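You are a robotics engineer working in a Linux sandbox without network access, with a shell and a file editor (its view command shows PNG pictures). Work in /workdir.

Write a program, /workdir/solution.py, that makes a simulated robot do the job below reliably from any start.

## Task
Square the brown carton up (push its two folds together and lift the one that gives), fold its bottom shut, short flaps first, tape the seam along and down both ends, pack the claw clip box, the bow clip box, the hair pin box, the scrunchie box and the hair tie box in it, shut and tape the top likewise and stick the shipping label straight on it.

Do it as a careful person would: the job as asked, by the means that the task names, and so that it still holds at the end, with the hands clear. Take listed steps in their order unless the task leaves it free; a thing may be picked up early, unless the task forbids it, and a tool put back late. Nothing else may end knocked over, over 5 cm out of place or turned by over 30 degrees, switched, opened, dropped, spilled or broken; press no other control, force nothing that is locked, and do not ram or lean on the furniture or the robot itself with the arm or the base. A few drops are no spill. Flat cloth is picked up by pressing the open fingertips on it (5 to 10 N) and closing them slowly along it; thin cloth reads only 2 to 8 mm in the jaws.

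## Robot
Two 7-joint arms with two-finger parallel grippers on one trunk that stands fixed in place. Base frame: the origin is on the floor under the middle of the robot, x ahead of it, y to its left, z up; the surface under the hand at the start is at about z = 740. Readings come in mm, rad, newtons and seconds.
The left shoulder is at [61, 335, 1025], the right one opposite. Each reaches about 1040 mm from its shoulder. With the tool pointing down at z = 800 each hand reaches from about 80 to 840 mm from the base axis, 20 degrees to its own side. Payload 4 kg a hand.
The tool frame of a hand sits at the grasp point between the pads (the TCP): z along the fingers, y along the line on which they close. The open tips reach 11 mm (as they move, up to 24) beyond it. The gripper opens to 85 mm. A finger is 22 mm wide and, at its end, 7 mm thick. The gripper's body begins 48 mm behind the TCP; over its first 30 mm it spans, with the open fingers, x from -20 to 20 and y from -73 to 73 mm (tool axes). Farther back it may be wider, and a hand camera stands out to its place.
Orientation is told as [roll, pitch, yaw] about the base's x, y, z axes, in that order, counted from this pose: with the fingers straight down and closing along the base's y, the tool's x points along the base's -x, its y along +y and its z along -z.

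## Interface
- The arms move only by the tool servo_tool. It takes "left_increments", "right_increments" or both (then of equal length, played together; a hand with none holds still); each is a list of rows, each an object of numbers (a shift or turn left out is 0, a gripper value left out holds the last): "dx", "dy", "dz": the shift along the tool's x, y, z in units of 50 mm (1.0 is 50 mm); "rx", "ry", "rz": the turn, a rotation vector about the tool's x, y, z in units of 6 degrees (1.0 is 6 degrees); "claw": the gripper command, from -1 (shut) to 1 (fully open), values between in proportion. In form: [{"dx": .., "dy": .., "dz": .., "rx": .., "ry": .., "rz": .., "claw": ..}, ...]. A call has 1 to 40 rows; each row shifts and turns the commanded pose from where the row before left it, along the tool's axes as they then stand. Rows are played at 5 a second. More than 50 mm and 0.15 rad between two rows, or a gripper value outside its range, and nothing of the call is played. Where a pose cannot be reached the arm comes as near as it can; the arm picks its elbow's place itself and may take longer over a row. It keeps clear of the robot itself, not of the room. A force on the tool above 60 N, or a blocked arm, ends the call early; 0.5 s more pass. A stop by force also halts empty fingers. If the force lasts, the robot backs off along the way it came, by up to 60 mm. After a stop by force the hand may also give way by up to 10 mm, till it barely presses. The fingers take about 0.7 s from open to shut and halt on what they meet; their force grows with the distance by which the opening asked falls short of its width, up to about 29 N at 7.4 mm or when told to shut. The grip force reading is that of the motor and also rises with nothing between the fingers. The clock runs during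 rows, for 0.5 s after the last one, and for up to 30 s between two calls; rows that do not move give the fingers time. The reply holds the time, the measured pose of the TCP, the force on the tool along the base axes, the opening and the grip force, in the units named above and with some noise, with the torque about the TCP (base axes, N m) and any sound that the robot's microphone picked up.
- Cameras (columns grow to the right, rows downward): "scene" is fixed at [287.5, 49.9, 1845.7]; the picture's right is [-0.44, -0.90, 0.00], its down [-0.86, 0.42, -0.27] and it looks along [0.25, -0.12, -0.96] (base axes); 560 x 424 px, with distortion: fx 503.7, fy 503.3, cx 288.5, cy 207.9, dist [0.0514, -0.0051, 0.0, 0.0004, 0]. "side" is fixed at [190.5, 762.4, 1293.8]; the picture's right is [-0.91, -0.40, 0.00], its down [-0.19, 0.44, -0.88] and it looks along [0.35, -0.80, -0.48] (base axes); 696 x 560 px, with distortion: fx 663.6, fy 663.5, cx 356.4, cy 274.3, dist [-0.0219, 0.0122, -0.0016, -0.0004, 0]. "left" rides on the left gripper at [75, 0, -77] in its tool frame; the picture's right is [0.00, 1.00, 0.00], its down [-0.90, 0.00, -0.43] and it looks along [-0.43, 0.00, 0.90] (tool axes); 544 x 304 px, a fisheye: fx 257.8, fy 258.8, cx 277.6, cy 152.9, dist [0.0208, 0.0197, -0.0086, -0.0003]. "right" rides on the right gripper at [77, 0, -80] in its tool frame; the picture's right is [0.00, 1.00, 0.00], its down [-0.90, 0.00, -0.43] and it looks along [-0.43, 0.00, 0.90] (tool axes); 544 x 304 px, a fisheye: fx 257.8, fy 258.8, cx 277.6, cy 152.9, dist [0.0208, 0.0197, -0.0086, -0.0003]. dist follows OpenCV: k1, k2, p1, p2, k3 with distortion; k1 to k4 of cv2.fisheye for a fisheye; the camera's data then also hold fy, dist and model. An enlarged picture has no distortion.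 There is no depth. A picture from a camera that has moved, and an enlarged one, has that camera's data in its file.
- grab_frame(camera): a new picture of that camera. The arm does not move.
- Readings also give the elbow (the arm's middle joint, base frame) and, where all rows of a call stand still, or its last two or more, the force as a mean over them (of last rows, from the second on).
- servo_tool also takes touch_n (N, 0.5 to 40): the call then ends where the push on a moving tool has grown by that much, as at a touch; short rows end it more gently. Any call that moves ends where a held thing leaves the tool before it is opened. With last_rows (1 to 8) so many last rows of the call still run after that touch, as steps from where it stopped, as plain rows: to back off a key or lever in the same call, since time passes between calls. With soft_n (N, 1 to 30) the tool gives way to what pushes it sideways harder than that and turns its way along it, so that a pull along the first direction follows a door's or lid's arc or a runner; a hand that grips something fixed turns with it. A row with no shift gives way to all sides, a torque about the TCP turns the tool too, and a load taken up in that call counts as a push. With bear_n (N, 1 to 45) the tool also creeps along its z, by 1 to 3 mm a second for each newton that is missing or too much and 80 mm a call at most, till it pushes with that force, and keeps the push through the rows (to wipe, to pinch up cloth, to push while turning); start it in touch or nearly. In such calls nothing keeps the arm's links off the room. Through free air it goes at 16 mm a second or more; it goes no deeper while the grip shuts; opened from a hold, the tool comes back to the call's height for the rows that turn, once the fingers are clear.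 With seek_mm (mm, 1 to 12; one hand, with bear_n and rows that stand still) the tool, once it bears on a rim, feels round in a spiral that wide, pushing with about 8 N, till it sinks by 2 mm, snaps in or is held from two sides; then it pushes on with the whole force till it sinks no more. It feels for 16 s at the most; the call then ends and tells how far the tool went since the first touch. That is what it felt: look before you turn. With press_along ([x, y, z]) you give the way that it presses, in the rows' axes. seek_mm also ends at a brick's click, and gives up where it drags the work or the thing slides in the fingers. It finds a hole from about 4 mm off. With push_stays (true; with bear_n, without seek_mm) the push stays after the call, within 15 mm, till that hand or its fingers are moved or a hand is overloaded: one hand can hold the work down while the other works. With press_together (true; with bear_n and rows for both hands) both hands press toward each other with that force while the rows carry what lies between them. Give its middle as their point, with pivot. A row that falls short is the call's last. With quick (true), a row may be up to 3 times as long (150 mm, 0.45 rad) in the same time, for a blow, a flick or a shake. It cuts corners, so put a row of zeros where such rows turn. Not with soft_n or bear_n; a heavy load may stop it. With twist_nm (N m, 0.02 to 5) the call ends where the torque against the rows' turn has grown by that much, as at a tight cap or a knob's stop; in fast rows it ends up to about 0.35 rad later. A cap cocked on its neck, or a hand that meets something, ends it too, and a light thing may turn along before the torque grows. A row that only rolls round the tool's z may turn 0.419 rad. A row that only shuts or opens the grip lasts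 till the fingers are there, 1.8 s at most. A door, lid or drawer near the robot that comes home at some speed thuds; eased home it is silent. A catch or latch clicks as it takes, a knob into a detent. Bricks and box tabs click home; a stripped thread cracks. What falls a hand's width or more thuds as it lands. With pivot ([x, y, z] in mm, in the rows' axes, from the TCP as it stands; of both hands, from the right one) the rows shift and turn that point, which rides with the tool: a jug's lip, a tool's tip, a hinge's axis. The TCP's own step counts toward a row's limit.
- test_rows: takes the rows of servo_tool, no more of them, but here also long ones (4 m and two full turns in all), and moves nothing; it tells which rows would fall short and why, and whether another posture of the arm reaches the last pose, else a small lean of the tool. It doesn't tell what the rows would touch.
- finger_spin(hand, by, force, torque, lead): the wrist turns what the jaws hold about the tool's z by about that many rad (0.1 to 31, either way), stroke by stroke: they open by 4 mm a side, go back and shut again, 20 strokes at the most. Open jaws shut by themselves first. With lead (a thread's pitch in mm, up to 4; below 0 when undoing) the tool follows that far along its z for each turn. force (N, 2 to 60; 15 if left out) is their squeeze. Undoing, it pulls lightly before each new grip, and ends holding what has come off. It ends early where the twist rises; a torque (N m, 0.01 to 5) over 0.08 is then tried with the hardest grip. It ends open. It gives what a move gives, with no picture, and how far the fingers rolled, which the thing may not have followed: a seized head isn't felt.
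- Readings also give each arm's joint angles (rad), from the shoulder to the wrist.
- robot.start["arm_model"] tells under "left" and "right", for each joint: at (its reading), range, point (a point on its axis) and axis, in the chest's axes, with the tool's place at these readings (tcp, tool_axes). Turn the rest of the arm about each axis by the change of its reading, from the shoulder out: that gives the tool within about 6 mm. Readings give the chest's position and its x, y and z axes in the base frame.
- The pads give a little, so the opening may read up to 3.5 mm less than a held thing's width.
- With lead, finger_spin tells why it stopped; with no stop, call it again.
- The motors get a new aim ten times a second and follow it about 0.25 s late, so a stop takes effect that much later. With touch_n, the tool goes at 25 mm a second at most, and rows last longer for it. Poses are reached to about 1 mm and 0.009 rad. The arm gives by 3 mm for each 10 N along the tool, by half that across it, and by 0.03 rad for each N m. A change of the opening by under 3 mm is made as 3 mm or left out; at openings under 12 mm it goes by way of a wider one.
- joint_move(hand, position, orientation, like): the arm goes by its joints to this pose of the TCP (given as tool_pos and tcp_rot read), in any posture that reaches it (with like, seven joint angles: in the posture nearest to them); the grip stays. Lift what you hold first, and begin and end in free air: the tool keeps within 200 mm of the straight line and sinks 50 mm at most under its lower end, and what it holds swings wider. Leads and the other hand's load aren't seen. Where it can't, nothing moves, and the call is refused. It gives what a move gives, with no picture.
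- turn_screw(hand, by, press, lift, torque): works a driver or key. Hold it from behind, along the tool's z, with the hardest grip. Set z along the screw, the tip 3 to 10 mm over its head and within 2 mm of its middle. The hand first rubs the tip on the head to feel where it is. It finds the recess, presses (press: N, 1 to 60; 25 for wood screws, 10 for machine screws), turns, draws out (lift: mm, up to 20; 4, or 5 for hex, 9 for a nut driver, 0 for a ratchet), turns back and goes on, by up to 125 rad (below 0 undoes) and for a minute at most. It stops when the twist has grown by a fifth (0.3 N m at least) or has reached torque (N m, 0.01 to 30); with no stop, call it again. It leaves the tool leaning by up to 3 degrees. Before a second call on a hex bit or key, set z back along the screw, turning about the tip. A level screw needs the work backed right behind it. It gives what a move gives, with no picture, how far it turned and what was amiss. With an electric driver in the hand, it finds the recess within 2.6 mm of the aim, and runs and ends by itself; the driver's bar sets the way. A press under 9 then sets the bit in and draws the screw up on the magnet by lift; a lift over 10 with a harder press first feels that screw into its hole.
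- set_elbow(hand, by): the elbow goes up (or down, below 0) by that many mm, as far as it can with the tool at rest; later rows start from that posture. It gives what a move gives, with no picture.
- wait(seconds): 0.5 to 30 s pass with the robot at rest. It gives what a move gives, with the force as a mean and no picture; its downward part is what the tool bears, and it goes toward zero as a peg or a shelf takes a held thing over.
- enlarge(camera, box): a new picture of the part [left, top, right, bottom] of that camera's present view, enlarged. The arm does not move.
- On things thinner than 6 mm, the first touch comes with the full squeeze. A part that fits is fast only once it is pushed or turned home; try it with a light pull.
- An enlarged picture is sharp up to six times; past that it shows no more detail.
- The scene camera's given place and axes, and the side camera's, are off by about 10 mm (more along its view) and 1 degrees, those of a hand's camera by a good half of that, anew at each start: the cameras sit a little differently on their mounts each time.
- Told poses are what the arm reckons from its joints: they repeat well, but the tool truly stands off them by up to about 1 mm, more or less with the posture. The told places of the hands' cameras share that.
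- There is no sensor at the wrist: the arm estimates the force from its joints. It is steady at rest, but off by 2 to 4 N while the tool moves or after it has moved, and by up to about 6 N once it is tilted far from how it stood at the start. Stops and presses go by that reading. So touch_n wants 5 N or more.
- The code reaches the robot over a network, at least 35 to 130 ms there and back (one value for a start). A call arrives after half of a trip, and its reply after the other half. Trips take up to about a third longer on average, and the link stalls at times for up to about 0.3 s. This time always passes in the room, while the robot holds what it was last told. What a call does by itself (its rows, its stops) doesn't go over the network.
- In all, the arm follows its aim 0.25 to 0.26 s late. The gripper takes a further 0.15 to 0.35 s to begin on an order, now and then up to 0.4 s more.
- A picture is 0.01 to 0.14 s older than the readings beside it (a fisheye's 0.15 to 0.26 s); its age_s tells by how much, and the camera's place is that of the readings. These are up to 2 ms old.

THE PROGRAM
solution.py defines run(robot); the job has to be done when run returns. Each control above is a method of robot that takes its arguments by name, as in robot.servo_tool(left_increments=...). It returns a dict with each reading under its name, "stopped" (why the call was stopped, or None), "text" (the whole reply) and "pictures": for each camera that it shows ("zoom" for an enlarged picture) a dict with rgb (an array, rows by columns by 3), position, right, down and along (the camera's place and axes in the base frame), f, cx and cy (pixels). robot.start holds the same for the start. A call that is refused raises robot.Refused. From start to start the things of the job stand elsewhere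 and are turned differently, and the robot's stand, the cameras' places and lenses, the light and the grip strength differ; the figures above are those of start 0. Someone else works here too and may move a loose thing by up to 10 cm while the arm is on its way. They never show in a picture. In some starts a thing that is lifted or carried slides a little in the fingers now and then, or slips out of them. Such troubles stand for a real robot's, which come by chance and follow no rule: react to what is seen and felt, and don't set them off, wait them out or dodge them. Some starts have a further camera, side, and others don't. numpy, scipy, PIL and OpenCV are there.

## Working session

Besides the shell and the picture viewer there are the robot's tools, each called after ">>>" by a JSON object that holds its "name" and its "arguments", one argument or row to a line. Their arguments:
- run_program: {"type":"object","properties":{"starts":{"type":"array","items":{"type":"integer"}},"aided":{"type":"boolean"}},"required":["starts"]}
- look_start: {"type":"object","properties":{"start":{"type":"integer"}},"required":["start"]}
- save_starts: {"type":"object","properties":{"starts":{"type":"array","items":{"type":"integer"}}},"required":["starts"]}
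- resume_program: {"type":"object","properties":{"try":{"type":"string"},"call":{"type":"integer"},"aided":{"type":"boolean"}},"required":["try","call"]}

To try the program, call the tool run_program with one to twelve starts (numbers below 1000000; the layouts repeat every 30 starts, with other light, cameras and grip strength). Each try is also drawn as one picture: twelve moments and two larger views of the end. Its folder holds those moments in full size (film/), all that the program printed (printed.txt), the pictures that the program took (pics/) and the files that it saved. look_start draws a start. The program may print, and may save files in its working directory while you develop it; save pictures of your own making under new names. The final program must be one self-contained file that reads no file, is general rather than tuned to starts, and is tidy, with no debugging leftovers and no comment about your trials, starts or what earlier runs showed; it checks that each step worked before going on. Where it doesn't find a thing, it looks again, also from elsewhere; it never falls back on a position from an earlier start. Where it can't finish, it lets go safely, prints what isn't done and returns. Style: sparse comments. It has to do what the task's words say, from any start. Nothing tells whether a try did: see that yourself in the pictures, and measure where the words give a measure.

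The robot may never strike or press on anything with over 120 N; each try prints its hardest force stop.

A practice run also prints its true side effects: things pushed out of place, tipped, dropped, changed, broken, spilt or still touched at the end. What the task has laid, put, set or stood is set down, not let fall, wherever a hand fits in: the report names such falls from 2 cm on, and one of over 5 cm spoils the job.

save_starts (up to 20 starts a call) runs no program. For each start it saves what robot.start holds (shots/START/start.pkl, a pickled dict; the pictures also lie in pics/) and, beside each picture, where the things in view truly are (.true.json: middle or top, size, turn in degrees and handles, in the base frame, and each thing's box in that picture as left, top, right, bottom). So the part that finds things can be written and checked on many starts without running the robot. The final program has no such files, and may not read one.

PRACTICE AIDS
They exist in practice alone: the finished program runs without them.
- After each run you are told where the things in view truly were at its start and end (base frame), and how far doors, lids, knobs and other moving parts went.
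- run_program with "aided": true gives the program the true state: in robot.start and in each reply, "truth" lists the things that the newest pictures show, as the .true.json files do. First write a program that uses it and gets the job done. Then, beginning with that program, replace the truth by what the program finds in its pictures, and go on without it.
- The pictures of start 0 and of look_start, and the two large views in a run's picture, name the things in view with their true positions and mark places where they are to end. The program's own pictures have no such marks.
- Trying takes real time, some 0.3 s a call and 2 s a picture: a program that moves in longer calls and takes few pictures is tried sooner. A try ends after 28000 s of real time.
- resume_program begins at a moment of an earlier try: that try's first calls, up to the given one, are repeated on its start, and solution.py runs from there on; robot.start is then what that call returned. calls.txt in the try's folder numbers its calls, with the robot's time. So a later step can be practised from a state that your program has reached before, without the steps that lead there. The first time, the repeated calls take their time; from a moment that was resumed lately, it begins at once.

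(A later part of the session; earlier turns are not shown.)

>>> {"name": "run_program", "arguments": {
  "starts": [182,186,194,188,208,207,201,198,205,181],
  "aided": true
}}

```text
start 182: the program ran to its end; ended at 1617 s after 797 calls; force stops 0; side effects: none; picture: runs/086_start182/film.png
truly, at the start (base frame, mm): brown carton middle [441.0, -56.0, 742.0], turned -131.0 degrees; claw clip box middle [390.0, -412.0, 761.0], turned 58.0 degrees; brown carton inside top [411.0, -30.0, 818.0], turned -131.0 degrees; bow clip box middle [446.0, -331.0, 757.0], turned 53.0 degrees; hair pin box middle [445.0, -453.0, 754.0], turned 54.0 degrees; scrunchie box middle [536.0, -384.0, 761.0], turned 60.0 degrees; hair tie box middle [499.0, -487.0, 758.0], turned 57.0 degrees; shipping label middle [471.0, 407.0, 815.0], turned -112.0 degrees; brown carton left bottom flap middle [400.0, 19.0, 748.0], turned to 0.0 degrees (shut 90.0, open 0.0); brown carton front bottom flap middle [378.0, -1.0, 742.0], turned to 0.0 degrees (shut 90.0, open 0.0); brown carton left wall middle [461.0, -33.0, 748.0], turned to 2.0 degrees (shut 90.0, open 0.0); brown carton back bottom flap middle [280.0, -115.0, 751.0], turned to 0.0 degrees (shut 90.0, open 0.0); brown carton back wall middle [344.0, -170.0, 751.0], turned to 178.0 degrees (shut 90.0, open 0.0); brown carton left top flap middle [522.0, -85.0, 748.0], turned to 0.0 degrees (shut 90.0, open 0.0); brown carton front top flap middle [505.0, -110.0, 742.0], turned to 0.0 degrees (shut 90.0, open 0.0); brown carton right bottom flap middle [264.0, -141.0, 744.0], turned to -0.0 degrees (shut 90.0, open 0.0)
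truly, at the end (base frame, mm): brown carton middle [541.0, -136.0, 788.0], turned -119.0 degrees; claw clip box middle [499.0, -111.0, 761.0], turned 151.0 degrees; brown carton inside top [474.0, -98.0, 748.0], turned -119.0 degrees; bow clip box middle [500.0, -112.0, 790.0], turned 151.0 degrees; hair pin box middle [437.0, -76.0, 757.0], turned 61.0 degrees; scrunchie box middle [436.0, -75.0, 784.0], turned 61.0 degrees; hair tie box middle [480.0, -100.0, 817.0], turned 150.0 degrees; shipping label middle [439.0, -86.0, 835.0], turned -29.0 degrees; label feeder middle [503.0, 394.0, 793.0], turned -112.0 degrees; blue tape gun middle [414.0, 231.0, 769.0], turned 1.0 degrees; brown carton right top flap middle [440.0, -159.0, 829.0], turned to 89.7 degrees (shut 90.0, open 0.0); white order tray middle [484.0, -412.0, 747.0], turned 52.0 degrees; brown carton right wall middle [421.0, -192.0, 787.0], turned to 89.1 degrees (shut 90.0, open 0.0); brown carton front top flap middle [508.0, -117.0, 833.0], turned to 89.9 degrees (shut 90.0, open 0.0); brown carton back top flap middle [440.0, -81.0, 833.0], turned to 89.9 degrees (shut 90.0, open 0.0); brown carton right bottom flap middle [440.0, -159.0, 745.0], turned to 89.7 degrees (shut 90.0, open 0.0)
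truly, parts that move: brown carton left bottom flap turns from 90 (shut) to 0 (open) degrees: 0 at the start, 0 to 158.4 on the way, 89.7 at the end; brown carton front bottom flap turns from 90 (shut) to 0 (open) degrees: 0 at the start, -0.1 to 90.3 on the way, 90 at the end; brown carton left wall turns from 90 (shut) to 0 (open) degrees: 2 at the start, 2 to 90.7 on the way, 89.1 at the end; brown carton back bottom flap turns from 90 (shut) to 0 (open) degrees: 0 at the start, 0 to 90.3 on the way, 90 at the end; brown carton back wall turns from 90 (shut) to 0 (open) degrees: 178 at the start, 48.2 to 178 on the way, 90.9 at the end; brown carton left top flap turns from 90 (shut) to 0 (open) degrees: 0 at the start, 0 to 158.4 on the way, 96.1 at the end; brown carton front top flap turns from 90 (shut) to 0 (open) degrees: 0 at the start, -58 to 90 on the way, 89.9 at the end; brown carton right bottom flap turns from 90 (shut) to 0 (open) degrees: -0 at the start, -2.6 to 142.1 on the way, 89.7 at the end
RESULT 1894 s real, 0 troubles:

start 186: the program ran to its end; ended at 1570 s after 772 calls; force stops 1, the hardest at 60 N; side effects: none; picture: runs/086_start186/film.png
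truly, at the start (base frame, mm): brown carton middle [460.0, 4.0, 742.0], turned -62.0 degrees; claw clip box middle [458.0, -417.0, 761.0], turned 47.0 degrees; brown carton inside top [425.0, -14.0, 818.0], turned -62.0 degrees; bow clip box middle [529.0, -349.0, 757.0], turned 42.0 degrees; hair pin box middle [504.0, -468.0, 754.0], turned 43.0 degrees; scrunchie box middle [607.0, -419.0, 761.0], turned 49.0 degrees; hair tie box middle [550.0, -512.0, 758.0], turned 46.0 degrees; shipping label middle [502.0, 393.0, 815.0], turned -65.0 degrees; brown carton left top flap middle [517.0, 68.0, 748.0], turned to 0.0 degrees (shut 90.0, open 0.0); brown carton front top flap middle [535.0, 43.0, 742.0], turned to 0.0 degrees (shut 90.0, open 0.0); brown carton left wall middle [446.0, 31.0, 748.0], turned to 2.0 degrees (shut 90.0, open 0.0); blue tape gun middle [440.0, 233.0, 769.0], turned 4.0 degrees; carton leaflet middle [773.0, 50.0, 873.0], turned -86.0 degrees; white order tray middle [539.0, -430.0, 747.0], turned 45.0 degrees; brown carton left bottom flap middle [376.0, -6.0, 748.0], turned to 0.0 degrees (shut 90.0, open 0.0); brown carton back top flap middle [604.0, -90.0, 751.0], turned to 0.0 degrees (shut 90.0, open 0.0)
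truly, at the end (base frame, mm): brown carton middle [546.0, -50.0, 787.0], turned -100.0 degrees; claw clip box middle [500.0, -47.0, 760.0], turned 171.0 degrees; brown carton inside top [470.0, -38.0, 748.0], turned -100.0 degrees; bow clip box middle [503.0, -48.0, 790.0], turned 171.0 degrees; hair pin box middle [440.0, -38.0, 757.0], turned -99.0 degrees; scrunchie box middle [427.0, -35.0, 784.0], turned 80.0 degrees; hair tie box middle [474.0, -42.0, 817.0], turned 171.0 degrees; shipping label middle [430.0, -40.0, 835.0], turned -9.0 degrees; blue tape gun middle [440.0, 233.0, 769.0], turned 5.0 degrees; label feeder middle [533.0, 407.0, 793.0], turned -65.0 degrees; white order tray middle [539.0, -430.0, 747.0], turned 45.0 degrees; brown carton right top flap middle [457.0, -107.0, 827.0], turned to 93.8 degrees (shut 90.0, open 0.0); brown carton right wall middle [452.0, -145.0, 788.0], turned to 88.1 degrees (shut 90.0, open 0.0); brown carton left top flap middle [483.0, 28.0, 829.0], turned to 91.1 degrees (shut 90.0, open 0.0); brown carton left wall middle [488.0, 65.0, 788.0], turned to 88.1 degrees (shut 90.0, open 0.0)
truly, parts that move: brown carton left top flap turns from 90 (shut) to 0 (open) degrees: 0 at the start, 0 to 150.5 on the way, 91.1 at the end; brown carton front top flap turns from 90 (shut) to 0 (open) degrees: 0 at the start, -58.6 to 90.3 on the way, 90.2 at the end; brown carton left wall turns from 90 (shut) to 0 (open) degrees: 2 at the start, 2 to 91 on the way, 88.1 at the end; brown carton left bottom flap turns from 90 (shut) to 0 (open) degrees: 0 at the start, 0 to 144.1 on the way, 89.7 at the end; brown carton back top flap turns from 90 (shut) to 0 (open) degrees: 0 at the start, -50.7 to 90.4 on the way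, 90.2 at the end; brown carton front bottom flap turns from 90 (shut) to 0 (open) degrees: 0 at the start, 0 to 90.3 on the way, 89.9 at the end; brown carton back wall turns from 90 (shut) to 0 (open) degrees: 178 at the start, 47.8 to 178 on the way, 91.9 at the end; brown carton right wall turns from 90 (shut) to 0 (open) degrees: 2 at the start, 2 to 132.2 on the way, 88.1 at the end
RESULT 1739 s real, 1 troubles: square_up: stopped in row 24 (right hand): the force on the tool passe

start 194: the program ran to its end; ended at 1658 s after 823 calls; force stops 0; side effects: none; picture: runs/086_start194/film.png
truly, at the start (base frame, mm): brown carton middle [505.0, 66.0, 742.0], turned -123.0 degrees; claw clip box middle [682.0, -422.0, 761.0], turned -130.0 degrees; brown carton inside top [472.0, 88.0, 818.0], turned -123.0 degrees; bow clip box middle [615.0, -493.0, 757.0], turned -135.0 degrees; hair pin box middle [635.0, -373.0, 754.0], turned -134.0 degrees; scrunchie box middle [534.0, -427.0, 761.0], turned -128.0 degrees; hair tie box middle [586.0, -331.0, 758.0], turned -131.0 degrees; shipping label middle [534.0, 466.0, 815.0], turned -80.0 degrees; brown carton left wall middle [522.0, 91.0, 748.0], turned to 2.0 degrees (shut 90.0, open 0.0); brown carton left bottom flap middle [455.0, 135.0, 748.0], turned to 0.0 degrees (shut 90.0, open 0.0); white order tray middle [601.0, -413.0, 747.0], turned -132.0 degrees; brown carton front bottom flap middle [435.0, 112.0, 742.0], turned to 0.0 degrees (shut 90.0, open 0.0); brown carton left top flap middle [589.0, 48.0, 748.0], turned to 0.0 degrees (shut 90.0, open 0.0); blue tape gun middle [532.0, 293.0, 769.0], turned -3.0 degrees; brown carton front top flap middle [576.0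, 20.0, 742.0], turned to 0.0 degrees (shut 90.0, open 0.0); brown carton back wall middle [424.0, -60.0, 751.0], turned to 178.0 degrees (shut 90.0, open 0.0)
truly, at the end (base frame, mm): brown carton middle [558.0, -81.0, 788.0], turned -136.0 degrees; claw clip box middle [520.0, -48.0, 761.0], turned -46.0 degrees; brown carton inside top [504.0, -26.0, 748.0], turned -136.0 degrees; bow clip box middle [523.0, -49.0, 790.0], turned -46.0 degrees; hair pin box middle [473.0, 1.0, 757.0], turned -136.0 degrees; scrunchie box middle [473.0, 3.0, 784.0], turned 134.0 degrees; hair tie box middle [507.0, -32.0, 817.0], turned -46.0 degrees; shipping label middle [473.0, -5.0, 835.0], turned -46.0 degrees; blue tape gun middle [527.0, 296.0, 769.0], turned -2.0 degrees; label feeder middle [568.0, 472.0, 793.0], turned -80.0 degrees; white order tray middle [601.0, -413.0, 747.0], turned -132.0 degrees; brown carton right top flap middle [451.0, -74.0, 828.0], turned to 92.2 degrees (shut 90.0, open 0.0); brown carton right wall middle [425.0, -102.0, 787.0], turned to 87.5 degrees (shut 90.0, open 0.0); brown carton back top flap middle [473.0, -2.0, 833.0], turned to 89.9 degrees (shut 90.0, open 0.0); brown carton left top flap middle [553.0, 19.0, 828.0], turned to 92.2 degrees (shut 90.0, open 0.0); brown carton front top flap middle [531.0, -53.0, 833.0], turned to 90.2 degrees (shut 90.0, open 0.0)
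truly, parts that move: brown carton left wall turns from 90 (shut) to 0 (open) degrees: 2 at the start, 2 to 90.4 on the way, 87.5 at the end; brown carton left bottom flap turns from 90 (shut) to 0 (open) degrees: 0 at the start, 0 to 146.2 on the way, 89.7 at the end; brown carton front bottom flap turns from 90 (shut) to 0 (open) degrees: 0 at the start, 0 to 90 on the way, 89.9 at the end; brown carton left top flap turns from 90 (shut) to 0 (open) degrees: 0 at the start, 0 to 152.1 on the way, 92.2 at the end; brown carton front top flap turns from 90 (shut) to 0 (open) degrees: 0 at the start, -52.3 to 90.4 on the way, 90.2 at the end; brown carton back wall turns from 90 (shut) to 0 (open) degrees: 178 at the start, 47.5 to 178 on the way, 92.5 at the end; brown carton back bottom flap turns from 90 (shut) to 0 (open) degrees: 0 at the start, 0 to 90.4 on the way, 89.9 at the end; brown carton right top flap turns from 90 (shut) to 0 (open) degrees: -0 at the start, -0 to 152.1 on the way, 92.2 at the end
RESULT 1917 s real, 1 troubles: pack: the scrunchie box is not where it was

start 188: the program ran to its end; ended at 2105 s after 1036 calls; force stops 0; side effects: none; picture: runs/086_start188/film.png
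truly, at the start (base frame, mm): claw clip box middle [478.0, -246.0, 761.0], turned -33.0 degrees; brown carton inside top [508.0, 113.0, 818.0], turned -104.0 degrees; bow clip box middle [557.0, -304.0, 757.0], turned -38.0 degrees; hair pin box middle [436.0, -300.0, 754.0], turned -37.0 degrees; scrunchie box middle [503.0, -392.0, 761.0], turned -31.0 degrees; hair tie box middle [401.0, -353.0, 758.0], turned -34.0 degrees; shipping label middle [541.0, 439.0, 815.0], turned -91.0 degrees; white order tray middle [479.0, -328.0, 747.0], turned -35.0 degrees; brown carton left wall middle [554.0, 132.0, 748.0], turned to 2.0 degrees (shut 90.0, open 0.0); brown carton left bottom flap middle [476.0, 152.0, 748.0], turned to 0.0 degrees (shut 90.0, open 0.0); brown carton front bottom flap middle [465.0, 123.0, 742.0], turned to 0.0 degrees (shut 90.0, open 0.0); brown carton left top flap middle [631.0, 113.0, 748.0], turned to 0.0 degrees (shut 90.0, open 0.0); blue tape gun middle [474.0, 300.0, 769.0], turned -1.0 degrees; brown carton front top flap middle [628.0, 82.0, 742.0], turned to 0.0 degrees (shut 90.0, open 0.0); brown carton back wall middle [510.0, -42.0, 751.0], turned to 178.0 degrees (shut 90.0, open 0.0); brown carton back bottom flap middle [428.0, -22.0, 751.0], turned to 0.0 degrees (shut 90.0, open 0.0)
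truly, at the end (base frame, mm): brown carton middle [539.0, -52.0, 788.0], turned -141.0 degrees; claw clip box middle [507.0, -19.0, 761.0], turned 129.0 degrees; brown carton inside top [491.0, 7.0, 748.0], turned -141.0 degrees; bow clip box middle [509.0, -20.0, 790.0], turned 129.0 degrees; hair pin box middle [464.0, 34.0, 757.0], turned -141.0 degrees; scrunchie box middle [461.0, 36.0, 784.0], turned -141.0 degrees; hair tie box middle [490.0, 0.0, 817.0], turned 129.0 degrees; shipping label middle [461.0, 32.0, 835.0], turned -49.0 degrees; blue tape gun middle [471.0, 298.0, 769.0], turned 0.0 degrees; white order tray middle [479.0, -328.0, 747.0], turned -35.0 degrees; label feeder middle [575.0, 438.0, 793.0], turned -91.0 degrees; brown carton back top flap middle [463.0, 35.0, 833.0], turned to 90.1 degrees (shut 90.0, open 0.0); brown carton left top flap middle [543.0, 49.0, 829.0], turned to 89.9 degrees (shut 90.0, open 0.0); brown carton back wall middle [439.0, 64.0, 787.0], turned to 91.8 degrees (shut 90.0, open 0.0); brown carton left wall middle [572.0, 74.0, 787.0], turned to 88.2 degrees (shut 90.0, open 0.0); brown carton right top flap middle [435.0, -37.0, 827.0], turned to 93.8 degrees (shut 90.0, open 0.0)
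truly, parts that move: brown carton left wall turns from 90 (shut) to 0 (open) degrees: 2 at the start, 2 to 91.1 on the way, 88.2 at the end; brown carton left bottom flap turns from 90 (shut) to 0 (open) degrees: 0 at the start, 0 to 144.1 on the way, 89.7 at the end; brown carton front bottom flap turns from 90 (shut) to 0 (open) degrees: 0 at the start, 0 to 90.2 on the way, 90 at the end; brown carton left top flap turns from 90 (shut) to 0 (open) degrees: 0 at the start, 0 to 148.4 on the way, 89.9 at the end; brown carton front top flap turns from 90 (shut) to 0 (open) degrees: 0 at the start, -59.9 to 90.3 on the way, 90.2 at the end; brown carton back wall turns from 90 (shut) to 0 (open) degrees: 178 at the start, 47.4 to 178 on the way, 91.8 at the end; brown carton back bottom flap turns from 90 (shut) to 0 (open) degrees: 0 at the start, 0 to 90.3 on the way, 90 at the end; brown carton back top flap turns from 90 (shut) to 0 (open) degrees: 0 at the start, -48.9 to 90.2 on the way, 90.1 at the end
RESULT 2400 s real, 4 troubles: tape_seam: left hand out of reach, approached as far as the arm can: r; tape_seam: the right arm has no clear way; tape_seam: left hand out of reach, approached as far as the arm can: r; tape_seam: left hand out of reach, approached as far as the arm can: r

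start 208: the program ran to its end; ended at 1659 s after 807 calls; force stops 0; side effects: none; picture: runs/086_start208/film.png
truly, at the start (base frame, mm): brown carton middle [463.0, 78.0, 742.0], turned -111.0 degrees; claw clip box middle [361.0, -255.0, 761.0], turned 10.0 degrees; brown carton inside top [426.0, 92.0, 818.0], turned -111.0 degrees; bow clip box middle [458.0, -243.0, 757.0], turned 5.0 degrees; hair pin box middle [366.0, -323.0, 754.0], turned 6.0 degrees; scrunchie box middle [478.0, -346.0, 761.0], turned 12.0 degrees; hair tie box middle [377.0, -386.0, 758.0], turned 9.0 degrees; shipping label middle [487.0, 503.0, 815.0], turned -102.0 degrees; white order tray middle [417.0, -314.0, 747.0], turned 8.0 degrees; brown carton right top flap middle [474.0, -119.0, 744.0], turned to -0.0 degrees (shut 90.0, open 0.0); brown carton back top flap middle [488.0, -92.0, 751.0], turned to 0.0 degrees (shut 90.0, open 0.0); brown carton left wall middle [473.0, 106.0, 748.0], turned to 2.0 degrees (shut 90.0, open 0.0); brown carton left bottom flap middle [399.0, 134.0, 748.0], turned to 0.0 degrees (shut 90.0, open 0.0); brown carton front bottom flap middle [384.0, 108.0, 742.0], turned to 0.0 degrees (shut 90.0, open 0.0); brown carton left top flap middle [548.0, 78.0, 748.0], turned to 0.0 degrees (shut 90.0, open 0.0); brown carton right wall middle [399.0, -91.0, 744.0], turned to 2.0 degrees (shut 90.0, open 0.0)
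truly, at the end (base frame, mm): brown carton middle [545.0, -48.0, 788.0], turned -132.0 degrees; claw clip box middle [508.0, -17.0, 761.0], turned 138.0 degrees; brown carton inside top [488.0, 3.0, 748.0], turned -132.0 degrees; bow clip box middle [511.0, -19.0, 790.0], turned 138.0 degrees; hair pin box middle [458.0, 29.0, 757.0], turned 48.0 degrees; scrunchie box middle [454.0, 31.0, 784.0], turned 48.0 degrees; hair tie box middle [491.0, -2.0, 817.0], turned 138.0 degrees; shipping label middle [456.0, 22.0, 835.0], turned -42.0 degrees; blue tape gun middle [464.0, 332.0, 769.0], turned 3.0 degrees; white order tray middle [418.0, -314.0, 747.0], turned 8.0 degrees; label feeder middle [520.0, 496.0, 793.0], turned -102.0 degrees; brown carton right top flap middle [440.0, -49.0, 828.0], turned to 92.2 degrees (shut 90.0, open 0.0); brown carton right wall middle [415.0, -78.0, 787.0], turned to 88.3 degrees (shut 90.0, open 0.0); brown carton left top flap middle [533.0, 52.0, 828.0], turned to 92.1 degrees (shut 90.0, open 0.0); brown carton back top flap middle [457.0, 26.0, 833.0], turned to 90.1 degrees (shut 90.0, open 0.0); brown carton front top flap middle [517.0, -23.0, 833.0], turned to 90.1 degrees (shut 90.0, open 0.0)
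truly, parts that move: brown carton right top flap turns from 90 (shut) to 0 (open) degrees: -0 at the start, -0 to 152.1 on the way, 92.2 at the end; brown carton back top flap turns from 90 (shut) to 0 (open) degrees: 0 at the start, -57 to 90.2 on the way, 90.1 at the end; brown carton left wall turns from 90 (shut) to 0 (open) degrees: 2 at the start, 2 to 90.6 on the way, 88.3 at the end; brown carton left bottom flap turns from 90 (shut) to 0 (open) degrees: 0 at the start, 0 to 158.2 on the way, 89.7 at the end; brown carton front bottom flap turns from 90 (shut) to 0 (open) degrees: 0 at the start, 0 to 90.3 on the way, 89.9 at the end; brown carton left top flap turns from 90 (shut) to 0 (open) degrees: 0 at the start, 0 to 152 on the way, 92.1 at the end; brown carton right wall turns from 90 (shut) to 0 (open) degrees: 2 at the start, 2 to 132.1 on the way, 88.3 at the end; brown carton front top flap turns from 90 (shut) to 0 (open) degrees: 0 at the start, -56 to 90.2 on the way, 90.1 at the end
RESULT 1824 s real, 0 troubles:

start 207: the program ran to its end; ended at 2037 s after 1004 calls; force stops 0; side effects: none; picture: runs/086_start207/film.png
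truly, at the start (base frame, mm): brown carton middle [395.0, -72.0, 742.0], turned -80.0 degrees; claw clip box middle [360.0, -456.0, 761.0], turned 13.0 degrees; brown carton inside top [355.0, -79.0, 818.0], turned -80.0 degrees; bow clip box middle [456.0, -439.0, 757.0], turned 8.0 degrees; hair pin box middle [369.0, -523.0, 754.0], turned 9.0 degrees; scrunchie box middle [482.0, -540.0, 761.0], turned 15.0 degrees; hair tie box middle [383.0, -586.0, 758.0], turned 12.0 degrees; shipping label middle [436.0, 317.0, 815.0], turned -117.0 degrees; brown carton left top flap middle [468.0, -29.0, 748.0], turned to 0.0 degrees (shut 90.0, open 0.0); brown carton front top flap middle [477.0, -59.0, 742.0], turned to 0.0 degrees (shut 90.0, open 0.0); brown carton left wall middle [390.0, -43.0, 748.0], turned to 2.0 degrees (shut 90.0, open 0.0); white order tray middle [419.0, -511.0, 747.0], turned 11.0 degrees; brown carton back top flap middle [502.0, -206.0, 751.0], turned to 0.0 degrees (shut 90.0, open 0.0); brown carton back wall middle [419.0, -220.0, 751.0], turned to 178.0 degrees (shut 90.0, open 0.0); brown carton left bottom flap middle [311.0, -56.0, 748.0], turned to 0.0 degrees (shut 90.0, open 0.0); brown carton front bottom flap middle [312.0, -86.0, 742.0], turned to 0.0 degrees (shut 90.0, open 0.0)
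truly, at the end (base frame, mm): brown carton middle [528.0, -200.0, 788.0], turned -122.0 degrees; claw clip box middle [487.0, -177.0, 761.0], turned 149.0 degrees; brown carton inside top [463.0, -160.0, 748.0], turned -122.0 degrees; bow clip box middle [491.0, -179.0, 790.0], turned 149.0 degrees; hair pin box middle [431.0, -144.0, 757.0], turned -121.0 degrees; scrunchie box middle [424.0, -138.0, 784.0], turned 59.0 degrees; hair tie box middle [468.0, -165.0, 817.0], turned 148.0 degrees; shipping label middle [426.0, -147.0, 835.0], turned -32.0 degrees; label feeder middle [466.0, 302.0, 793.0], turned -117.0 degrees; brown carton right top flap middle [425.0, -220.0, 829.0], turned to 90.0 degrees (shut 90.0, open 0.0); brown carton right wall middle [406.0, -253.0, 787.0], turned to 88.3 degrees (shut 90.0, open 0.0); brown carton front top flap middle [495.0, -180.0, 833.0], turned to 90.2 degrees (shut 90.0, open 0.0); brown carton back top flap middle [427.0, -143.0, 833.0], turned to 90.2 degrees (shut 90.0, open 0.0); white order tray middle [419.0, -511.0, 747.0], turned 11.0 degrees; blue tape gun middle [415.0, 139.0, 769.0], turned -2.0 degrees; brown carton right bottom flap middle [425.0, -220.0, 746.0], turned to 89.7 degrees (shut 90.0, open 0.0)
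truly, parts that move: brown carton left top flap turns from 90 (shut) to 0 (open) degrees: 0 at the start, 0 to 155.2 on the way, 94.1 at the end; brown carton front top flap turns from 90 (shut) to 0 (open) degrees: 0 at the start, -54 to 90.3 on the way, 90.2 at the end; brown carton left wall turns from 90 (shut) to 0 (open) degrees: 2 at the start, 2 to 90.7 on the way, 88.3 at the end; brown carton back top flap turns from 90 (shut) to 0 (open) degrees: 0 at the start, -60.8 to 90.3 on the way, 90.2 at the end; brown carton back wall turns from 90 (shut) to 0 (open) degrees: 178 at the start, 47.5 to 178 on the way, 91.7 at the end; brown carton left bottom flap turns from 90 (shut) to 0 (open) degrees: 0 at the start, 0 to 144 on the way, 89.7 at the end; brown carton front bottom flap turns from 90 (shut) to 0 (open) degrees: 0 at the start, 0 to 90.3 on the way, 89.9 at the end; brown carton right wall turns from 90 (shut) to 0 (open) degrees: 2 at the start, 2 to 132.5 on the way, 88.3 at the end
RESULT 2392 s real, 3 troubles: tape_seam: the tape does not run along the seam and down both ends; tape_seam: the tape does not run along the seam and down both ends; tape_seam: the tape does not run along the seam and down both ends

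start 201: the program ran to its end; ended at 1545 s after 741 calls; force stops 0; side effects: none; picture: runs/086_start201/film.png
truly, at the start (base frame, mm): brown carton middle [444.0, -20.0, 742.0], turned -58.0 degrees; claw clip box middle [395.0, -479.0, 761.0], turned 140.0 degrees; brown carton inside top [411.0, -42.0, 818.0], turned -58.0 degrees; bow clip box middle [324.0, -412.0, 757.0], turned 135.0 degrees; hair pin box middle [444.0, -432.0, 754.0], turned 136.0 degrees; scrunchie box middle [389.0, -331.0, 761.0], turned 142.0 degrees; hair tie box middle [485.0, -383.0, 758.0], turned 139.0 degrees; shipping label middle [451.0, 472.0, 815.0], turned -84.0 degrees; brown carton left top flap middle [496.0, 48.0, 748.0], turned to 0.0 degrees (shut 90.0, open 0.0); brown carton left wall middle [428.0, 5.0, 748.0], turned to 2.0 degrees (shut 90.0, open 0.0); brown carton front top flap middle [515.0, 24.0, 742.0], turned to 0.0 degrees (shut 90.0, open 0.0); brown carton left bottom flap middle [361.0, -38.0, 748.0], turned to 0.0 degrees (shut 90.0, open 0.0); brown carton front bottom flap middle [373.0, -65.0, 742.0], turned to 0.0 degrees (shut 90.0, open 0.0); brown carton back wall middle [524.0, -147.0, 751.0], turned to 178.0 degrees (shut 90.0, open 0.0); brown carton back top flap middle [595.0, -102.0, 751.0], turned to 0.0 degrees (shut 90.0, open 0.0); carton leaflet middle [742.0, 70.0, 873.0], turned -82.0 degrees
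truly, at the end (base frame, mm): brown carton middle [560.0, -84.0, 788.0], turned -124.0 degrees; claw clip box middle [519.0, -59.0, 761.0], turned 145.0 degrees; brown carton inside top [497.0, -41.0, 748.0], turned -124.0 degrees; bow clip box middle [524.0, -61.0, 790.0], turned 145.0 degrees; hair pin box middle [463.0, -21.0, 757.0], turned 56.0 degrees; scrunchie box middle [461.0, -20.0, 784.0], turned 145.0 degrees; hair tie box middle [497.0, -45.0, 817.0], turned 146.0 degrees; shipping label middle [460.0, -29.0, 835.0], turned -34.0 degrees; blue tape gun middle [386.0, 308.0, 769.0], turned -10.0 degrees; label feeder middle [484.0, 475.0, 793.0], turned -84.0 degrees; white order tray middle [399.0, -400.0, 747.0], turned 140.0 degrees; brown carton right top flap middle [455.0, -99.0, 828.0], turned to 92.2 degrees (shut 90.0, open 0.0); brown carton right wall middle [435.0, -131.0, 787.0], turned to 87.7 degrees (shut 90.0, open 0.0); brown carton front top flap middle [528.0, -62.0, 833.0], turned to 90.2 degrees (shut 90.0, open 0.0); brown carton left top flap middle [535.0, 13.0, 828.0], turned to 91.6 degrees (shut 90.0, open 0.0); brown carton left wall middle [555.0, 45.0, 787.0], turned to 87.7 degrees (shut 90.0, open 0.0)
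truly, parts that move: brown carton left top flap turns from 90 (shut) to 0 (open) degrees: 0 at the start, 0 to 151.2 on the way, 91.6 at the end; brown carton left wall turns from 90 (shut) to 0 (open) degrees: 2 at the start, 2 to 90.1 on the way, 87.7 at the end; brown carton front top flap turns from 90 (shut) to 0 (open) degrees: 0 at the start, -57.3 to 90.2 on the way, 90.2 at the end; brown carton left bottom flap turns from 90 (shut) to 0 (open) degrees: 0 at the start, 0 to 150.3 on the way, 89.7 at the end; brown carton front bottom flap turns from 90 (shut) to 0 (open) degrees: 0 at the start, 0 to 90.4 on the way, 89.9 at the end; brown carton back wall turns from 90 (shut) to 0 (open) degrees: 178 at the start, 47.8 to 178 on the way, 92.3 at the end; brown carton back top flap turns from 90 (shut) to 0 (open) degrees: 0 at the start, -55.9 to 90.4 on the way, 90.2 at the end; brown carton back bottom flap turns from 90 (shut) to 0 (open) degrees: 0 at the start, 0 to 90.4 on the way, 89.9 at the end
RESULT 1686 s real, 0 troubles:

start 198: the program ran to its end; ended at 1549 s after 776 calls; force stops 0; side effects: none; picture: runs/086_start198/film.png
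truly, at the start (base frame, mm): brown carton middle [616.0, 81.0, 742.0], turned -127.0 degrees; claw clip box middle [463.0, -416.0, 761.0], turned 88.0 degrees; brown carton inside top [584.0, 105.0, 818.0], turned -127.0 degrees; bow clip box middle [471.0, -318.0, 757.0], turned 83.0 degrees; hair pin box middle [530.0, -424.0, 754.0], turned 84.0 degrees; scrunchie box middle [575.0, -319.0, 761.0], turned 90.0 degrees; hair tie box middle [594.0, -426.0, 758.0], turned 87.0 degrees; shipping label middle [604.0, 439.0, 815.0], turned -98.0 degrees; brown carton left bottom flap middle [571.0, 153.0, 748.0], turned to 0.0 degrees (shut 90.0, open 0.0); brown carton front bottom flap middle [549.0, 132.0, 742.0], turned to 0.0 degrees (shut 90.0, open 0.0); brown carton left wall middle [634.0, 105.0, 748.0], turned to 2.0 degrees (shut 90.0, open 0.0); brown carton back bottom flap middle [458.0, 12.0, 751.0], turned to 0.0 degrees (shut 90.0, open 0.0); blue tape gun middle [551.0, 283.0, 769.0], turned -1.0 degrees; brown carton back wall middle [525.0, -38.0, 751.0], turned to 178.0 degrees (shut 90.0, open 0.0); brown carton right bottom flap middle [443.0, -14.0, 744.0], turned to -0.0 degrees (shut 90.0, open 0.0); brown carton left top flap middle [698.0, 56.0, 748.0], turned to 0.0 degrees (shut 90.0, open 0.0)
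truly, at the end (base frame, mm): brown carton middle [559.0, -88.0, 788.0], turned -136.0 degrees; claw clip box middle [521.0, -57.0, 761.0], turned 135.0 degrees; brown carton inside top [505.0, -34.0, 748.0], turned -136.0 degrees; bow clip box middle [522.0, -58.0, 790.0], turned 135.0 degrees; hair pin box middle [474.0, -9.0, 757.0], turned 45.0 degrees; scrunchie box middle [471.0, -7.0, 784.0], turned 44.0 degrees; hair tie box middle [509.0, -43.0, 817.0], turned -45.0 degrees; shipping label middle [476.0, -15.0, 835.0], turned -45.0 degrees; blue tape gun middle [545.0, 283.0, 769.0], turned 0.0 degrees; white order tray middle [532.0, -372.0, 747.0], turned 86.0 degrees; brown carton right top flap middle [453.0, -83.0, 828.0], turned to 91.9 degrees (shut 90.0, open 0.0); label feeder middle [638.0, 434.0, 793.0], turned -98.0 degrees; brown carton right wall middle [427.0, -110.0, 787.0], turned to 88.2 degrees (shut 90.0, open 0.0); brown carton front top flap middle [532.0, -61.0, 833.0], turned to 90.1 degrees (shut 90.0, open 0.0); brown carton back top flap middle [475.0, -9.0, 833.0], turned to 90.1 degrees (shut 90.0, open 0.0); brown carton left top flap middle [553.0, 12.0, 828.0], turned to 91.3 degrees (shut 90.0, open 0.0)
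truly, parts that move: brown carton left bottom flap turns from 90 (shut) to 0 (open) degrees: 0 at the start, 0 to 143.4 on the way, 89.7 at the end; brown carton front bottom flap turns from 90 (shut) to 0 (open) degrees: 0 at the start, 0 to 90.3 on the way, 89.9 at the end; brown carton left wall turns from 90 (shut) to 0 (open) degrees: 2 at the start, 2 to 90.5 on the way, 88.2 at the end; brown carton back bottom flap turns from 90 (shut) to 0 (open) degrees: 0 at the start, 0 to 90.3 on the way, 89.9 at the end; brown carton back wall turns from 90 (shut) to 0 (open) degrees: 178 at the start, 47.8 to 178 on the way, 91.8 at the end; brown carton right bottom flap turns from 90 (shut) to 0 (open) degrees: -0 at the start, -0 to 158.9 on the way, 89.7 at the end; brown carton left top flap turns from 90 (shut) to 0 (open) degrees: 0 at the start, 0 to 150.8 on the way, 91.3 at the end; brown carton back top flap turns from 90 (shut) to 0 (open) degrees: 0 at the start, -55.6 to 90.2 on the way, 90.1 at the end
RESULT 1735 s real, 0 troubles:

start 205: the program ran to its end; ended at 1862 s after 935 calls; force stops 0; side effects: none; picture: runs/086_start205/film.png
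truly, at the start (base frame, mm): brown carton middle [538.0, -64.0, 742.0], turned -62.0 degrees; claw clip box middle [738.0, -459.0, 761.0], turned -73.0 degrees; brown carton inside top [503.0, -82.0, 818.0], turned -62.0 degrees; bow clip box middle [761.0, -554.0, 757.0], turned -78.0 degrees; hair pin box middle [671.0, -472.0, 754.0], turned -77.0 degrees; scrunchie box middle [662.0, -587.0, 761.0], turned -71.0 degrees; hair tie box middle [610.0, -491.0, 758.0], turned -74.0 degrees; shipping label middle [575.0, 288.0, 815.0], turned -102.0 degrees; brown carton left bottom flap middle [453.0, -75.0, 748.0], turned to 0.0 degrees (shut 90.0, open 0.0); brown carton left wall middle [524.0, -37.0, 748.0], turned to 2.0 degrees (shut 90.0, open 0.0); brown carton front bottom flap middle [464.0, -103.0, 742.0], turned to 0.0 degrees (shut 90.0, open 0.0); blue tape gun middle [568.0, 135.0, 769.0], turned 0.0 degrees; brown carton left top flap middle [594.0, 0.0, 748.0], turned to 0.0 degrees (shut 90.0, open 0.0); brown carton back bottom flap middle [534.0, -236.0, 751.0], turned to 0.0 degrees (shut 90.0, open 0.0); brown carton front top flap middle [612.0, -25.0, 742.0], turned to 0.0 degrees (shut 90.0, open 0.0); white order tray middle [686.0, -522.0, 747.0], turned -75.0 degrees
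truly, at the end (base frame, mm): brown carton middle [555.0, -196.0, 788.0], turned -121.0 degrees; claw clip box middle [513.0, -172.0, 761.0], turned -31.0 degrees; brown carton inside top [489.0, -157.0, 748.0], turned -121.0 degrees; bow clip box middle [514.0, -171.0, 790.0], turned -31.0 degrees; hair pin box middle [455.0, -137.0, 757.0], turned -121.0 degrees; scrunchie box middle [452.0, -136.0, 784.0], turned -31.0 degrees; hair tie box middle [499.0, -164.0, 817.0], turned -31.0 degrees; shipping label middle [455.0, -143.0, 835.0], turned -30.0 degrees; brown carton right top flap middle [453.0, -217.0, 829.0], turned to 91.1 degrees (shut 90.0, open 0.0); brown carton right wall middle [434.0, -250.0, 787.0], turned to 89.1 degrees (shut 90.0, open 0.0); brown carton front top flap middle [522.0, -177.0, 833.0], turned to 90.1 degrees (shut 90.0, open 0.0); brown carton back top flap middle [454.0, -139.0, 833.0], turned to 90.1 degrees (shut 90.0, open 0.0); label feeder middle [608.0, 281.0, 793.0], turned -102.0 degrees; blue tape gun middle [562.0, 141.0, 769.0], turned 1.0 degrees; brown carton left top flap middle [523.0, -99.0, 827.0], turned to 92.9 degrees (shut 90.0, open 0.0); brown carton back wall middle [421.0, -120.0, 787.0], turned to 90.9 degrees (shut 90.0, open 0.0)
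truly, parts that move: brown carton left bottom flap turns from 90 (shut) to 0 (open) degrees: 0 at the start, 0 to 160 on the way, 89.7 at the end; brown carton left wall turns from 90 (shut) to 0 (open) degrees: 2 at the start, 2 to 90.5 on the way, 89.1 at the end; brown carton front bottom flap turns from 90 (shut) to 0 (open) degrees: 0 at the start, 0 to 90.4 on the way, 89.9 at the end; brown carton left top flap turns from 90 (shut) to 0 (open) degrees: 0 at the start, 0 to 153.3 on the way, 92.9 at the end; brown carton back bottom flap turns from 90 (shut) to 0 (open) degrees: 0 at the start, 0 to 90.2 on the way, 89.9 at the end; brown carton front top flap turns from 90 (shut) to 0 (open) degrees: 0 at the start, -50.3 to 90.3 on the way, 90.1 at the end; brown carton back wall turns from 90 (shut) to 0 (open) degrees: 178 at the start, 47.8 to 178 on the way, 90.9 at the end; brown carton back top flap turns from 90 (shut) to 0 (open) degrees: 0 at the start, -60.5 to 90.4 on the way, 90.1 at the end
RESULT 2171 s real, 2 troubles: tape_seam: the tape does not run along the seam and down both ends; tape_seam: the tape does not run along the seam and down both ends

start 181: the program ran to its end; ended at 1575 s after 802 calls; force stops 0; side effects: none; picture: runs/086_start181/film.png
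truly, at the start (base frame, mm): brown carton middle [383.0, -13.0, 742.0], turned -76.0 degrees; claw clip box middle [394.0, -438.0, 761.0], turned 43.0 degrees; brown carton inside top [345.0, -23.0, 818.0], turned -76.0 degrees; bow clip box middle [470.0, -375.0, 757.0], turned 38.0 degrees; hair pin box middle [436.0, -492.0, 754.0], turned 39.0 degrees; scrunchie box middle [542.0, -450.0, 761.0], turned 45.0 degrees; hair tie box middle [479.0, -539.0, 758.0], turned 42.0 degrees; shipping label middle [467.0, 376.0, 815.0], turned -100.0 degrees; brown carton left wall middle [376.0, 16.0, 748.0], turned to 2.0 degrees (shut 90.0, open 0.0); brown carton left bottom flap middle [298.0, -3.0, 748.0], turned to 0.0 degrees (shut 90.0, open 0.0); brown carton left top flap middle [454.0, 35.0, 748.0], turned to 0.0 degrees (shut 90.0, open 0.0); brown carton front bottom flap middle [302.0, -33.0, 742.0], turned to 0.0 degrees (shut 90.0, open 0.0); brown carton front top flap middle [464.0, 7.0, 742.0], turned to 0.0 degrees (shut 90.0, open 0.0); blue tape gun middle [414.0, 195.0, 769.0], turned -6.0 degrees; brown carton back wall middle [419.0, -159.0, 751.0], turned to 178.0 degrees (shut 90.0, open 0.0); brown carton back bottom flap middle [337.0, -179.0, 751.0], turned to 0.0 degrees (shut 90.0, open 0.0)
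truly, at the end (base frame, mm): brown carton middle [536.0, -159.0, 788.0], turned -121.0 degrees; claw clip box middle [491.0, -137.0, 761.0], turned 150.0 degrees; brown carton inside top [470.0, -120.0, 748.0], turned -121.0 degrees; bow clip box middle [494.0, -137.0, 790.0], turned 149.0 degrees; hair pin box middle [437.0, -103.0, 757.0], turned -121.0 degrees; scrunchie box middle [430.0, -101.0, 784.0], turned 59.0 degrees; hair tie box middle [470.0, -125.0, 817.0], turned 149.0 degrees; shipping label middle [437.0, -107.0, 835.0], turned -30.0 degrees; label feeder middle [501.0, 371.0, 793.0], turned -100.0 degrees; brown carton right top flap middle [433.0, -180.0, 827.0], turned to 92.9 degrees (shut 90.0, open 0.0); blue tape gun middle [409.0, 195.0, 769.0], turned -6.0 degrees; brown carton right wall middle [415.0, -213.0, 787.0], turned to 88.3 degrees (shut 90.0, open 0.0); white order tray middle [474.0, -456.0, 747.0], turned 41.0 degrees; brown carton front top flap middle [503.0, -139.0, 833.0], turned to 90.0 degrees (shut 90.0, open 0.0); brown carton back top flap middle [435.0, -103.0, 833.0], turned to 90.1 degrees (shut 90.0, open 0.0); brown carton left top flap middle [505.0, -63.0, 827.0], turned to 92.7 degrees (shut 90.0, open 0.0)
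truly, parts that move: brown carton left wall turns from 90 (shut) to 0 (open) degrees: 2 at the start, 2 to 90.6 on the way, 88.3 at the end; brown carton left bottom flap turns from 90 (shut) to 0 (open) degrees: 0 at the start, 0 to 151.9 on the way, 89.7 at the end; brown carton left top flap turns from 90 (shut) to 0 (open) degrees: 0 at the start, 0 to 153 on the way, 92.7 at the end; brown carton front bottom flap turns from 90 (shut) to 0 (open) degrees: 0 at the start, 0 to 90.2 on the way, 89.9 at the end; brown carton front top flap turns from 90 (shut) to 0 (open) degrees: 0 at the start, -60.2 to 90.1 on the way, 90 at the end; brown carton back wall turns from 90 (shut) to 0 (open) degrees: 178 at the start, 48.1 to 178 on the way, 91.7 at the end; brown carton back bottom flap turns from 90 (shut) to 0 (open) degrees: 0 at the start, 0 to 90.1 on the way, 89.9 at the end; brown carton back top flap turns from 90 (shut) to 0 (open) degrees: 0 at the start, -50.3 to 90.3 on the way, 90.1 at the end
RESULT 1726 s real, 1 troubles: pack: the scrunchie box is not where it was
```

```bash
cd /workdir && cat tmp/tr.py | head -20; grep -v "^    jm" runs/086_start207/log.txt | sed -n '/^#5/,/^#6/p;/^#15/,/^#16/p' | cut -c1-170 | grep -v "^      go\|confirm" | head -90
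```

```text
import sys, glob, re
B = int(sys.argv[2]) if len(sys.argv) > 2 else 2; N = int(sys.argv[3]) if len(sys.argv) > 3 else 4
for f in sorted(glob.glob('runs/%s*/log.txt' % sys.argv[1])):
    L = [l.rstrip() for l in open(f) if 'REFUSED' not in l and not l.startswith('    jm') and 'set_elbow' not in l and not l.startswith('      go')]; step = ''; n = 0; seen = set()
    for i, l in enumerate(L):
        if l.startswith('#'): step = l.split()[0]
        if re.match(r'\w+: ', l) or l.startswith('The '):
            key = re.sub(r'[\d.]+', '', l)+step
            if key in seen or n >= N: continue
            seen.add(key); n += 1; print('==', f.split('/')[1], step, 'x%d' % sum(re.sub(r'[\d.]+', '', k) == re.sub(r'[\d.]+', '', l) for k in L))
            for k in L[max(0, i-B):i]: print('     ', k.strip()[:150])
            print('  ', l.replace('approached as far as the arm can', '').replace('; the commanded pose is now the measured one', '')[:190])
#5 tape the bottom t=482
    see_carton @39 roll 90 [458,-152] yaw -118 shear 88 flaps [90,90,51,52] err [-1,0] -0.4 true 88 [88,96,51,52] [93]
    see_gun @40 [321,125,769] up [0,0,10] err [-2,-1,0] 0.5 tilt 0 [98]
take_gun t=509 l[0,0,-6] r[0,0,0] bbf=52 fbf=51 lbf=88 lw=88 rbf=96 | c[393,-113,861] y-118 t90
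    see_grip @42 41.9 [-193.2   30.     0.4] gap 22.0 true 42.2 193.1 0.9 []
    stage right margin 4
hold_seam t=534 l[0,0,-6] r[-1,-1,10] bbf=90 bw=92 fbf=90 lbf=90 lw=88 rbf=96 | c[393,-113,861] y-118 t90
    see_grip @44 42.7 [-192.8   30.    -0.5] gap 22.0 true 42.2 193.2 1.1 []
run_tape t=595 l[1,-1,-5] r[-1,0,0] bbf=90 bw=92 fbf=90 lbf=90 lw=88 rbf=96 rw=88 | c[393,-113,861] y-118 t90
put_gun_back t=627 l[0,-1,0] r[1,-1,1] fbf=90 lbf=90 lw=88 rbf=96 rw=88 | c[393,-113,861] y-118 t90
    see_gun @45 [319,125,769] up [0,0,10] err [-2,-1,0] 0.6 tilt 0 [98]
    see_carton @46 roll 90 [459,-152] yaw -118 shear 88 flaps [90,90,90,90] err [-1,0] -0.3 true 88 [90,96,90,90] [93]
    seam_is_taped @46+3 False [93]
tape_seam: the tape does not run along the seam and down both ends
    see_carton @49 roll 90 [458,-152] yaw -118 shear 88 flaps [90,90,90,90] err [-1,0] -0.3 true 88 [90,96,90,90] [92]
    see_gun @50 [319,125,769] up [0,0,10] err [-2,-1,0] 0.6 tilt 0 [98]
take_gun t=684 l[-2,-1,-7] r[-1,-1,0] fbf=90 lbf=90 lw=88 rbf=96 rw=88 | c[393,-113,861] y-118 t90
    see_grip @52 37.5 [-191.2   30.     6. ] gap 22.0 true 37.5 191.9 6.6 []
    stage right margin 4
hold_seam t=710 l[0,0,-6] r[-3,-3,15] bbf=90 bw=92 fbf=90 lbf=90 lw=88 rbf=96 | c[395,-114,861] y-118 t90
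    see_grip @54 37.4 [-190.9   30.     6.2] gap 22.0 true 37.5 191.7 6.9 []
run_tape t=770 l[1,3,-6] r[0,1,1] bbf=90 bw=92 fbf=90 lbf=90 lw=88 rbf=96 | c[394,-114,861] y-118 t90
put_gun_back t=799 l[0,1,-3] r[0,-1,0] fbf=90 lbf=90 lw=88 rbf=96 | c[394,-114,861] y-118 t90
    see_gun @55 [319,126,769] up [0,0,10] err [-2,-1,0] 0.6 tilt 0 [98]
    see_carton @56 roll 90 [460,-152] yaw -118 shear 89 flaps [90,90,90,90] err [-1,0] 0.0 true 88 [90,96,90,90] [92]
    seam_is_taped @56+3 False [92]
tape_seam: the tape does not run along the seam and down both ends
    see_carton @59 roll 90 [460,-152] yaw -118 shear 88 flaps [90,90,90,90] err [-1,0] -0.1 true 88 [90,96,90,90] [91]
    see_gun @60 [319,126,769] up [0,0,10] err [-2,-1,0] 0.6 tilt 0 [98]
take_gun t=857 l[2,-1,-6] r[-1,0,1] fbf=90 lbf=90 lw=88 rbf=96 rw=88 | c[394,-114,861] y-118 t90
    see_grip @62 37.1 [-192.3   30.     6.5] gap 22.0 true 37.4 192.6 6.4 []
    stage right margin 3
hold_seam t=888 l[0,0,-6] r[-2,-2,13] bbf=90 bw=92 fbf=90 lbf=90 lw=88 rbf=96 | c[394,-114,861] y-118 t90
    see_grip @64 37.3 [-192.3   30.     6.3] gap 22.0 true 37.4 192.8 6.9 []
run_tape t=948 l[0,0,-7] r[-1,0,0] bbf=90 bw=92 fbf=90 lbf=90 lw=88 rbf=96 rw=88 | c[394,-113,861] y-118 t90
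put_gun_back t=979 l[0,-1,-2] r[0,0,1] fbf=90 lbf=90 lw=88 rbf=96 rw=88 | c[394,-113,861] y-118 t90
    see_gun @65 [322,125,769] up [0,0,10] err [-2,-1,0] 0.2 tilt 0 [98]
    see_carton @66 roll 90 [460,-151] yaw -118 shear 89 flaps [90,90,90,90] err [-1,0] 0.2 true 88 [90,96,90,90] [92]
    seam_is_taped @66+3 False [92]
tape_seam: the tape does not run along the seam and down both ends
    see_carton @69 roll 90 [460,-151] yaw -118 shear 89 flaps [90,90,90,90] err [-1,-1] 0.3 true 88 [90,96,90,90] [92]
    see_gun @70 [322,125,769] up [0,0,10] err [-2,-1,0] 0.1 tilt 0 [98]
take_gun t=1037 l[0,-1,-5] r[0,-1,0] fbf=90 lbf=90 lw=88 rbf=96 rw=88 | c[394,-113,861] y-118 t90
    see_grip @72 40.5 [-192.8   30.     2.4] gap 22.0 true 41.0 192.9 2.8 []
    stage right margin 1
hold_seam t=1062 l[2,0,-6] r[-1,-2,11] bbf=90 bw=92 fbf=90 lbf=90 lw=88 rbf=96 | c[394,-113,861] y-118 t90
    see_grip @74 40.8 [-192.6   30.     1.8] gap 22.0 true 41.0 192.9 3.0 []
run_tape t=1123 l[1,2,-6] r[-2,0,0] bbf=90 bw=92 fbf=90 lbf=90 lw=88 rbf=96 rw=88 | c[395,-112,861] y-117 t90
put_gun_back t=1152 l[-1,0,-2] r[0,0,0] fbf=90 lbf=90 lw=88 rbf=96 rw=88 | c[395,-112,861] y-117 t90
    see_gun @75 [318,126,769] up [0,0,10] err [-3,-1,0] 0.0 tilt 0 [98]
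    see_carton @76 roll 90 [461,-150] yaw -117 shear 89 flaps [90,90,90,90] err [-1,0] -0.3 true 88 [90,96,90,90] [92]
    seam_is_taped @76+3 True [92]
#6 stand it upright t=1174
#15 tape the top t=1762
    see_carton @129 roll 270 [460,-163] yaw -121 shear 88 flaps [90,90,49,50] err [-1,0] -0.4 true 88 [94,90,49,50] [95]
    see_gun @130 [319,126,769] up [0,0,10] err [-2,-1,0] -0.0 tilt 0 [97]
take_gun t=1790 l[0,0,-7] r[0,0,2] btf=50 bw=92 ftf=49 ltf=94 lw=88 rtf=90 | c[528,-201,787] y-121 t90
    see_grip @132 41.0 [-190.8   30.    -0.1] gap 22.0 true 40.8 191.7 1.0 []
hold_seam t=1818 l[0,1,-6] r[-2,-1,11] btf=90 bw=92 ftf=90 lbf=90 ltf=94 lw=88 rtf=90 | c[528,-201,787] y-121 t90
    see_grip @134 41.2 [-190.8   30.    -0.2] gap 22.0 true 40.8 191.6 1.2 []
run_tape t=1877 l[0,0,-6] r[-2,1,1] btf=90 ftf=90 ltf=94 lw=88 rtf=90 rw=88 | c[528,-200,787] y-122 t90
put_gun_back t=1907 l[0,0,-2] r[1,0,0] btf=90 bw=92 lbf=90 ltf=94 lw=88 rtf=90 | c[528,-200,787] y-122 t90
    see_gun @135 [318,124,769] up [0,0,10] err [-3,-1,0] 0.4 tilt 0 [98]
    see_carton @136 roll 270 [461,-162] yaw -122 shear 88 flaps [90,90,90,90] err [-1,0] 0.4 true 88 [94,90,90,90] [93]
    seam_is_taped @136+3 True [93]
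#16 stick the label on t=1930
```

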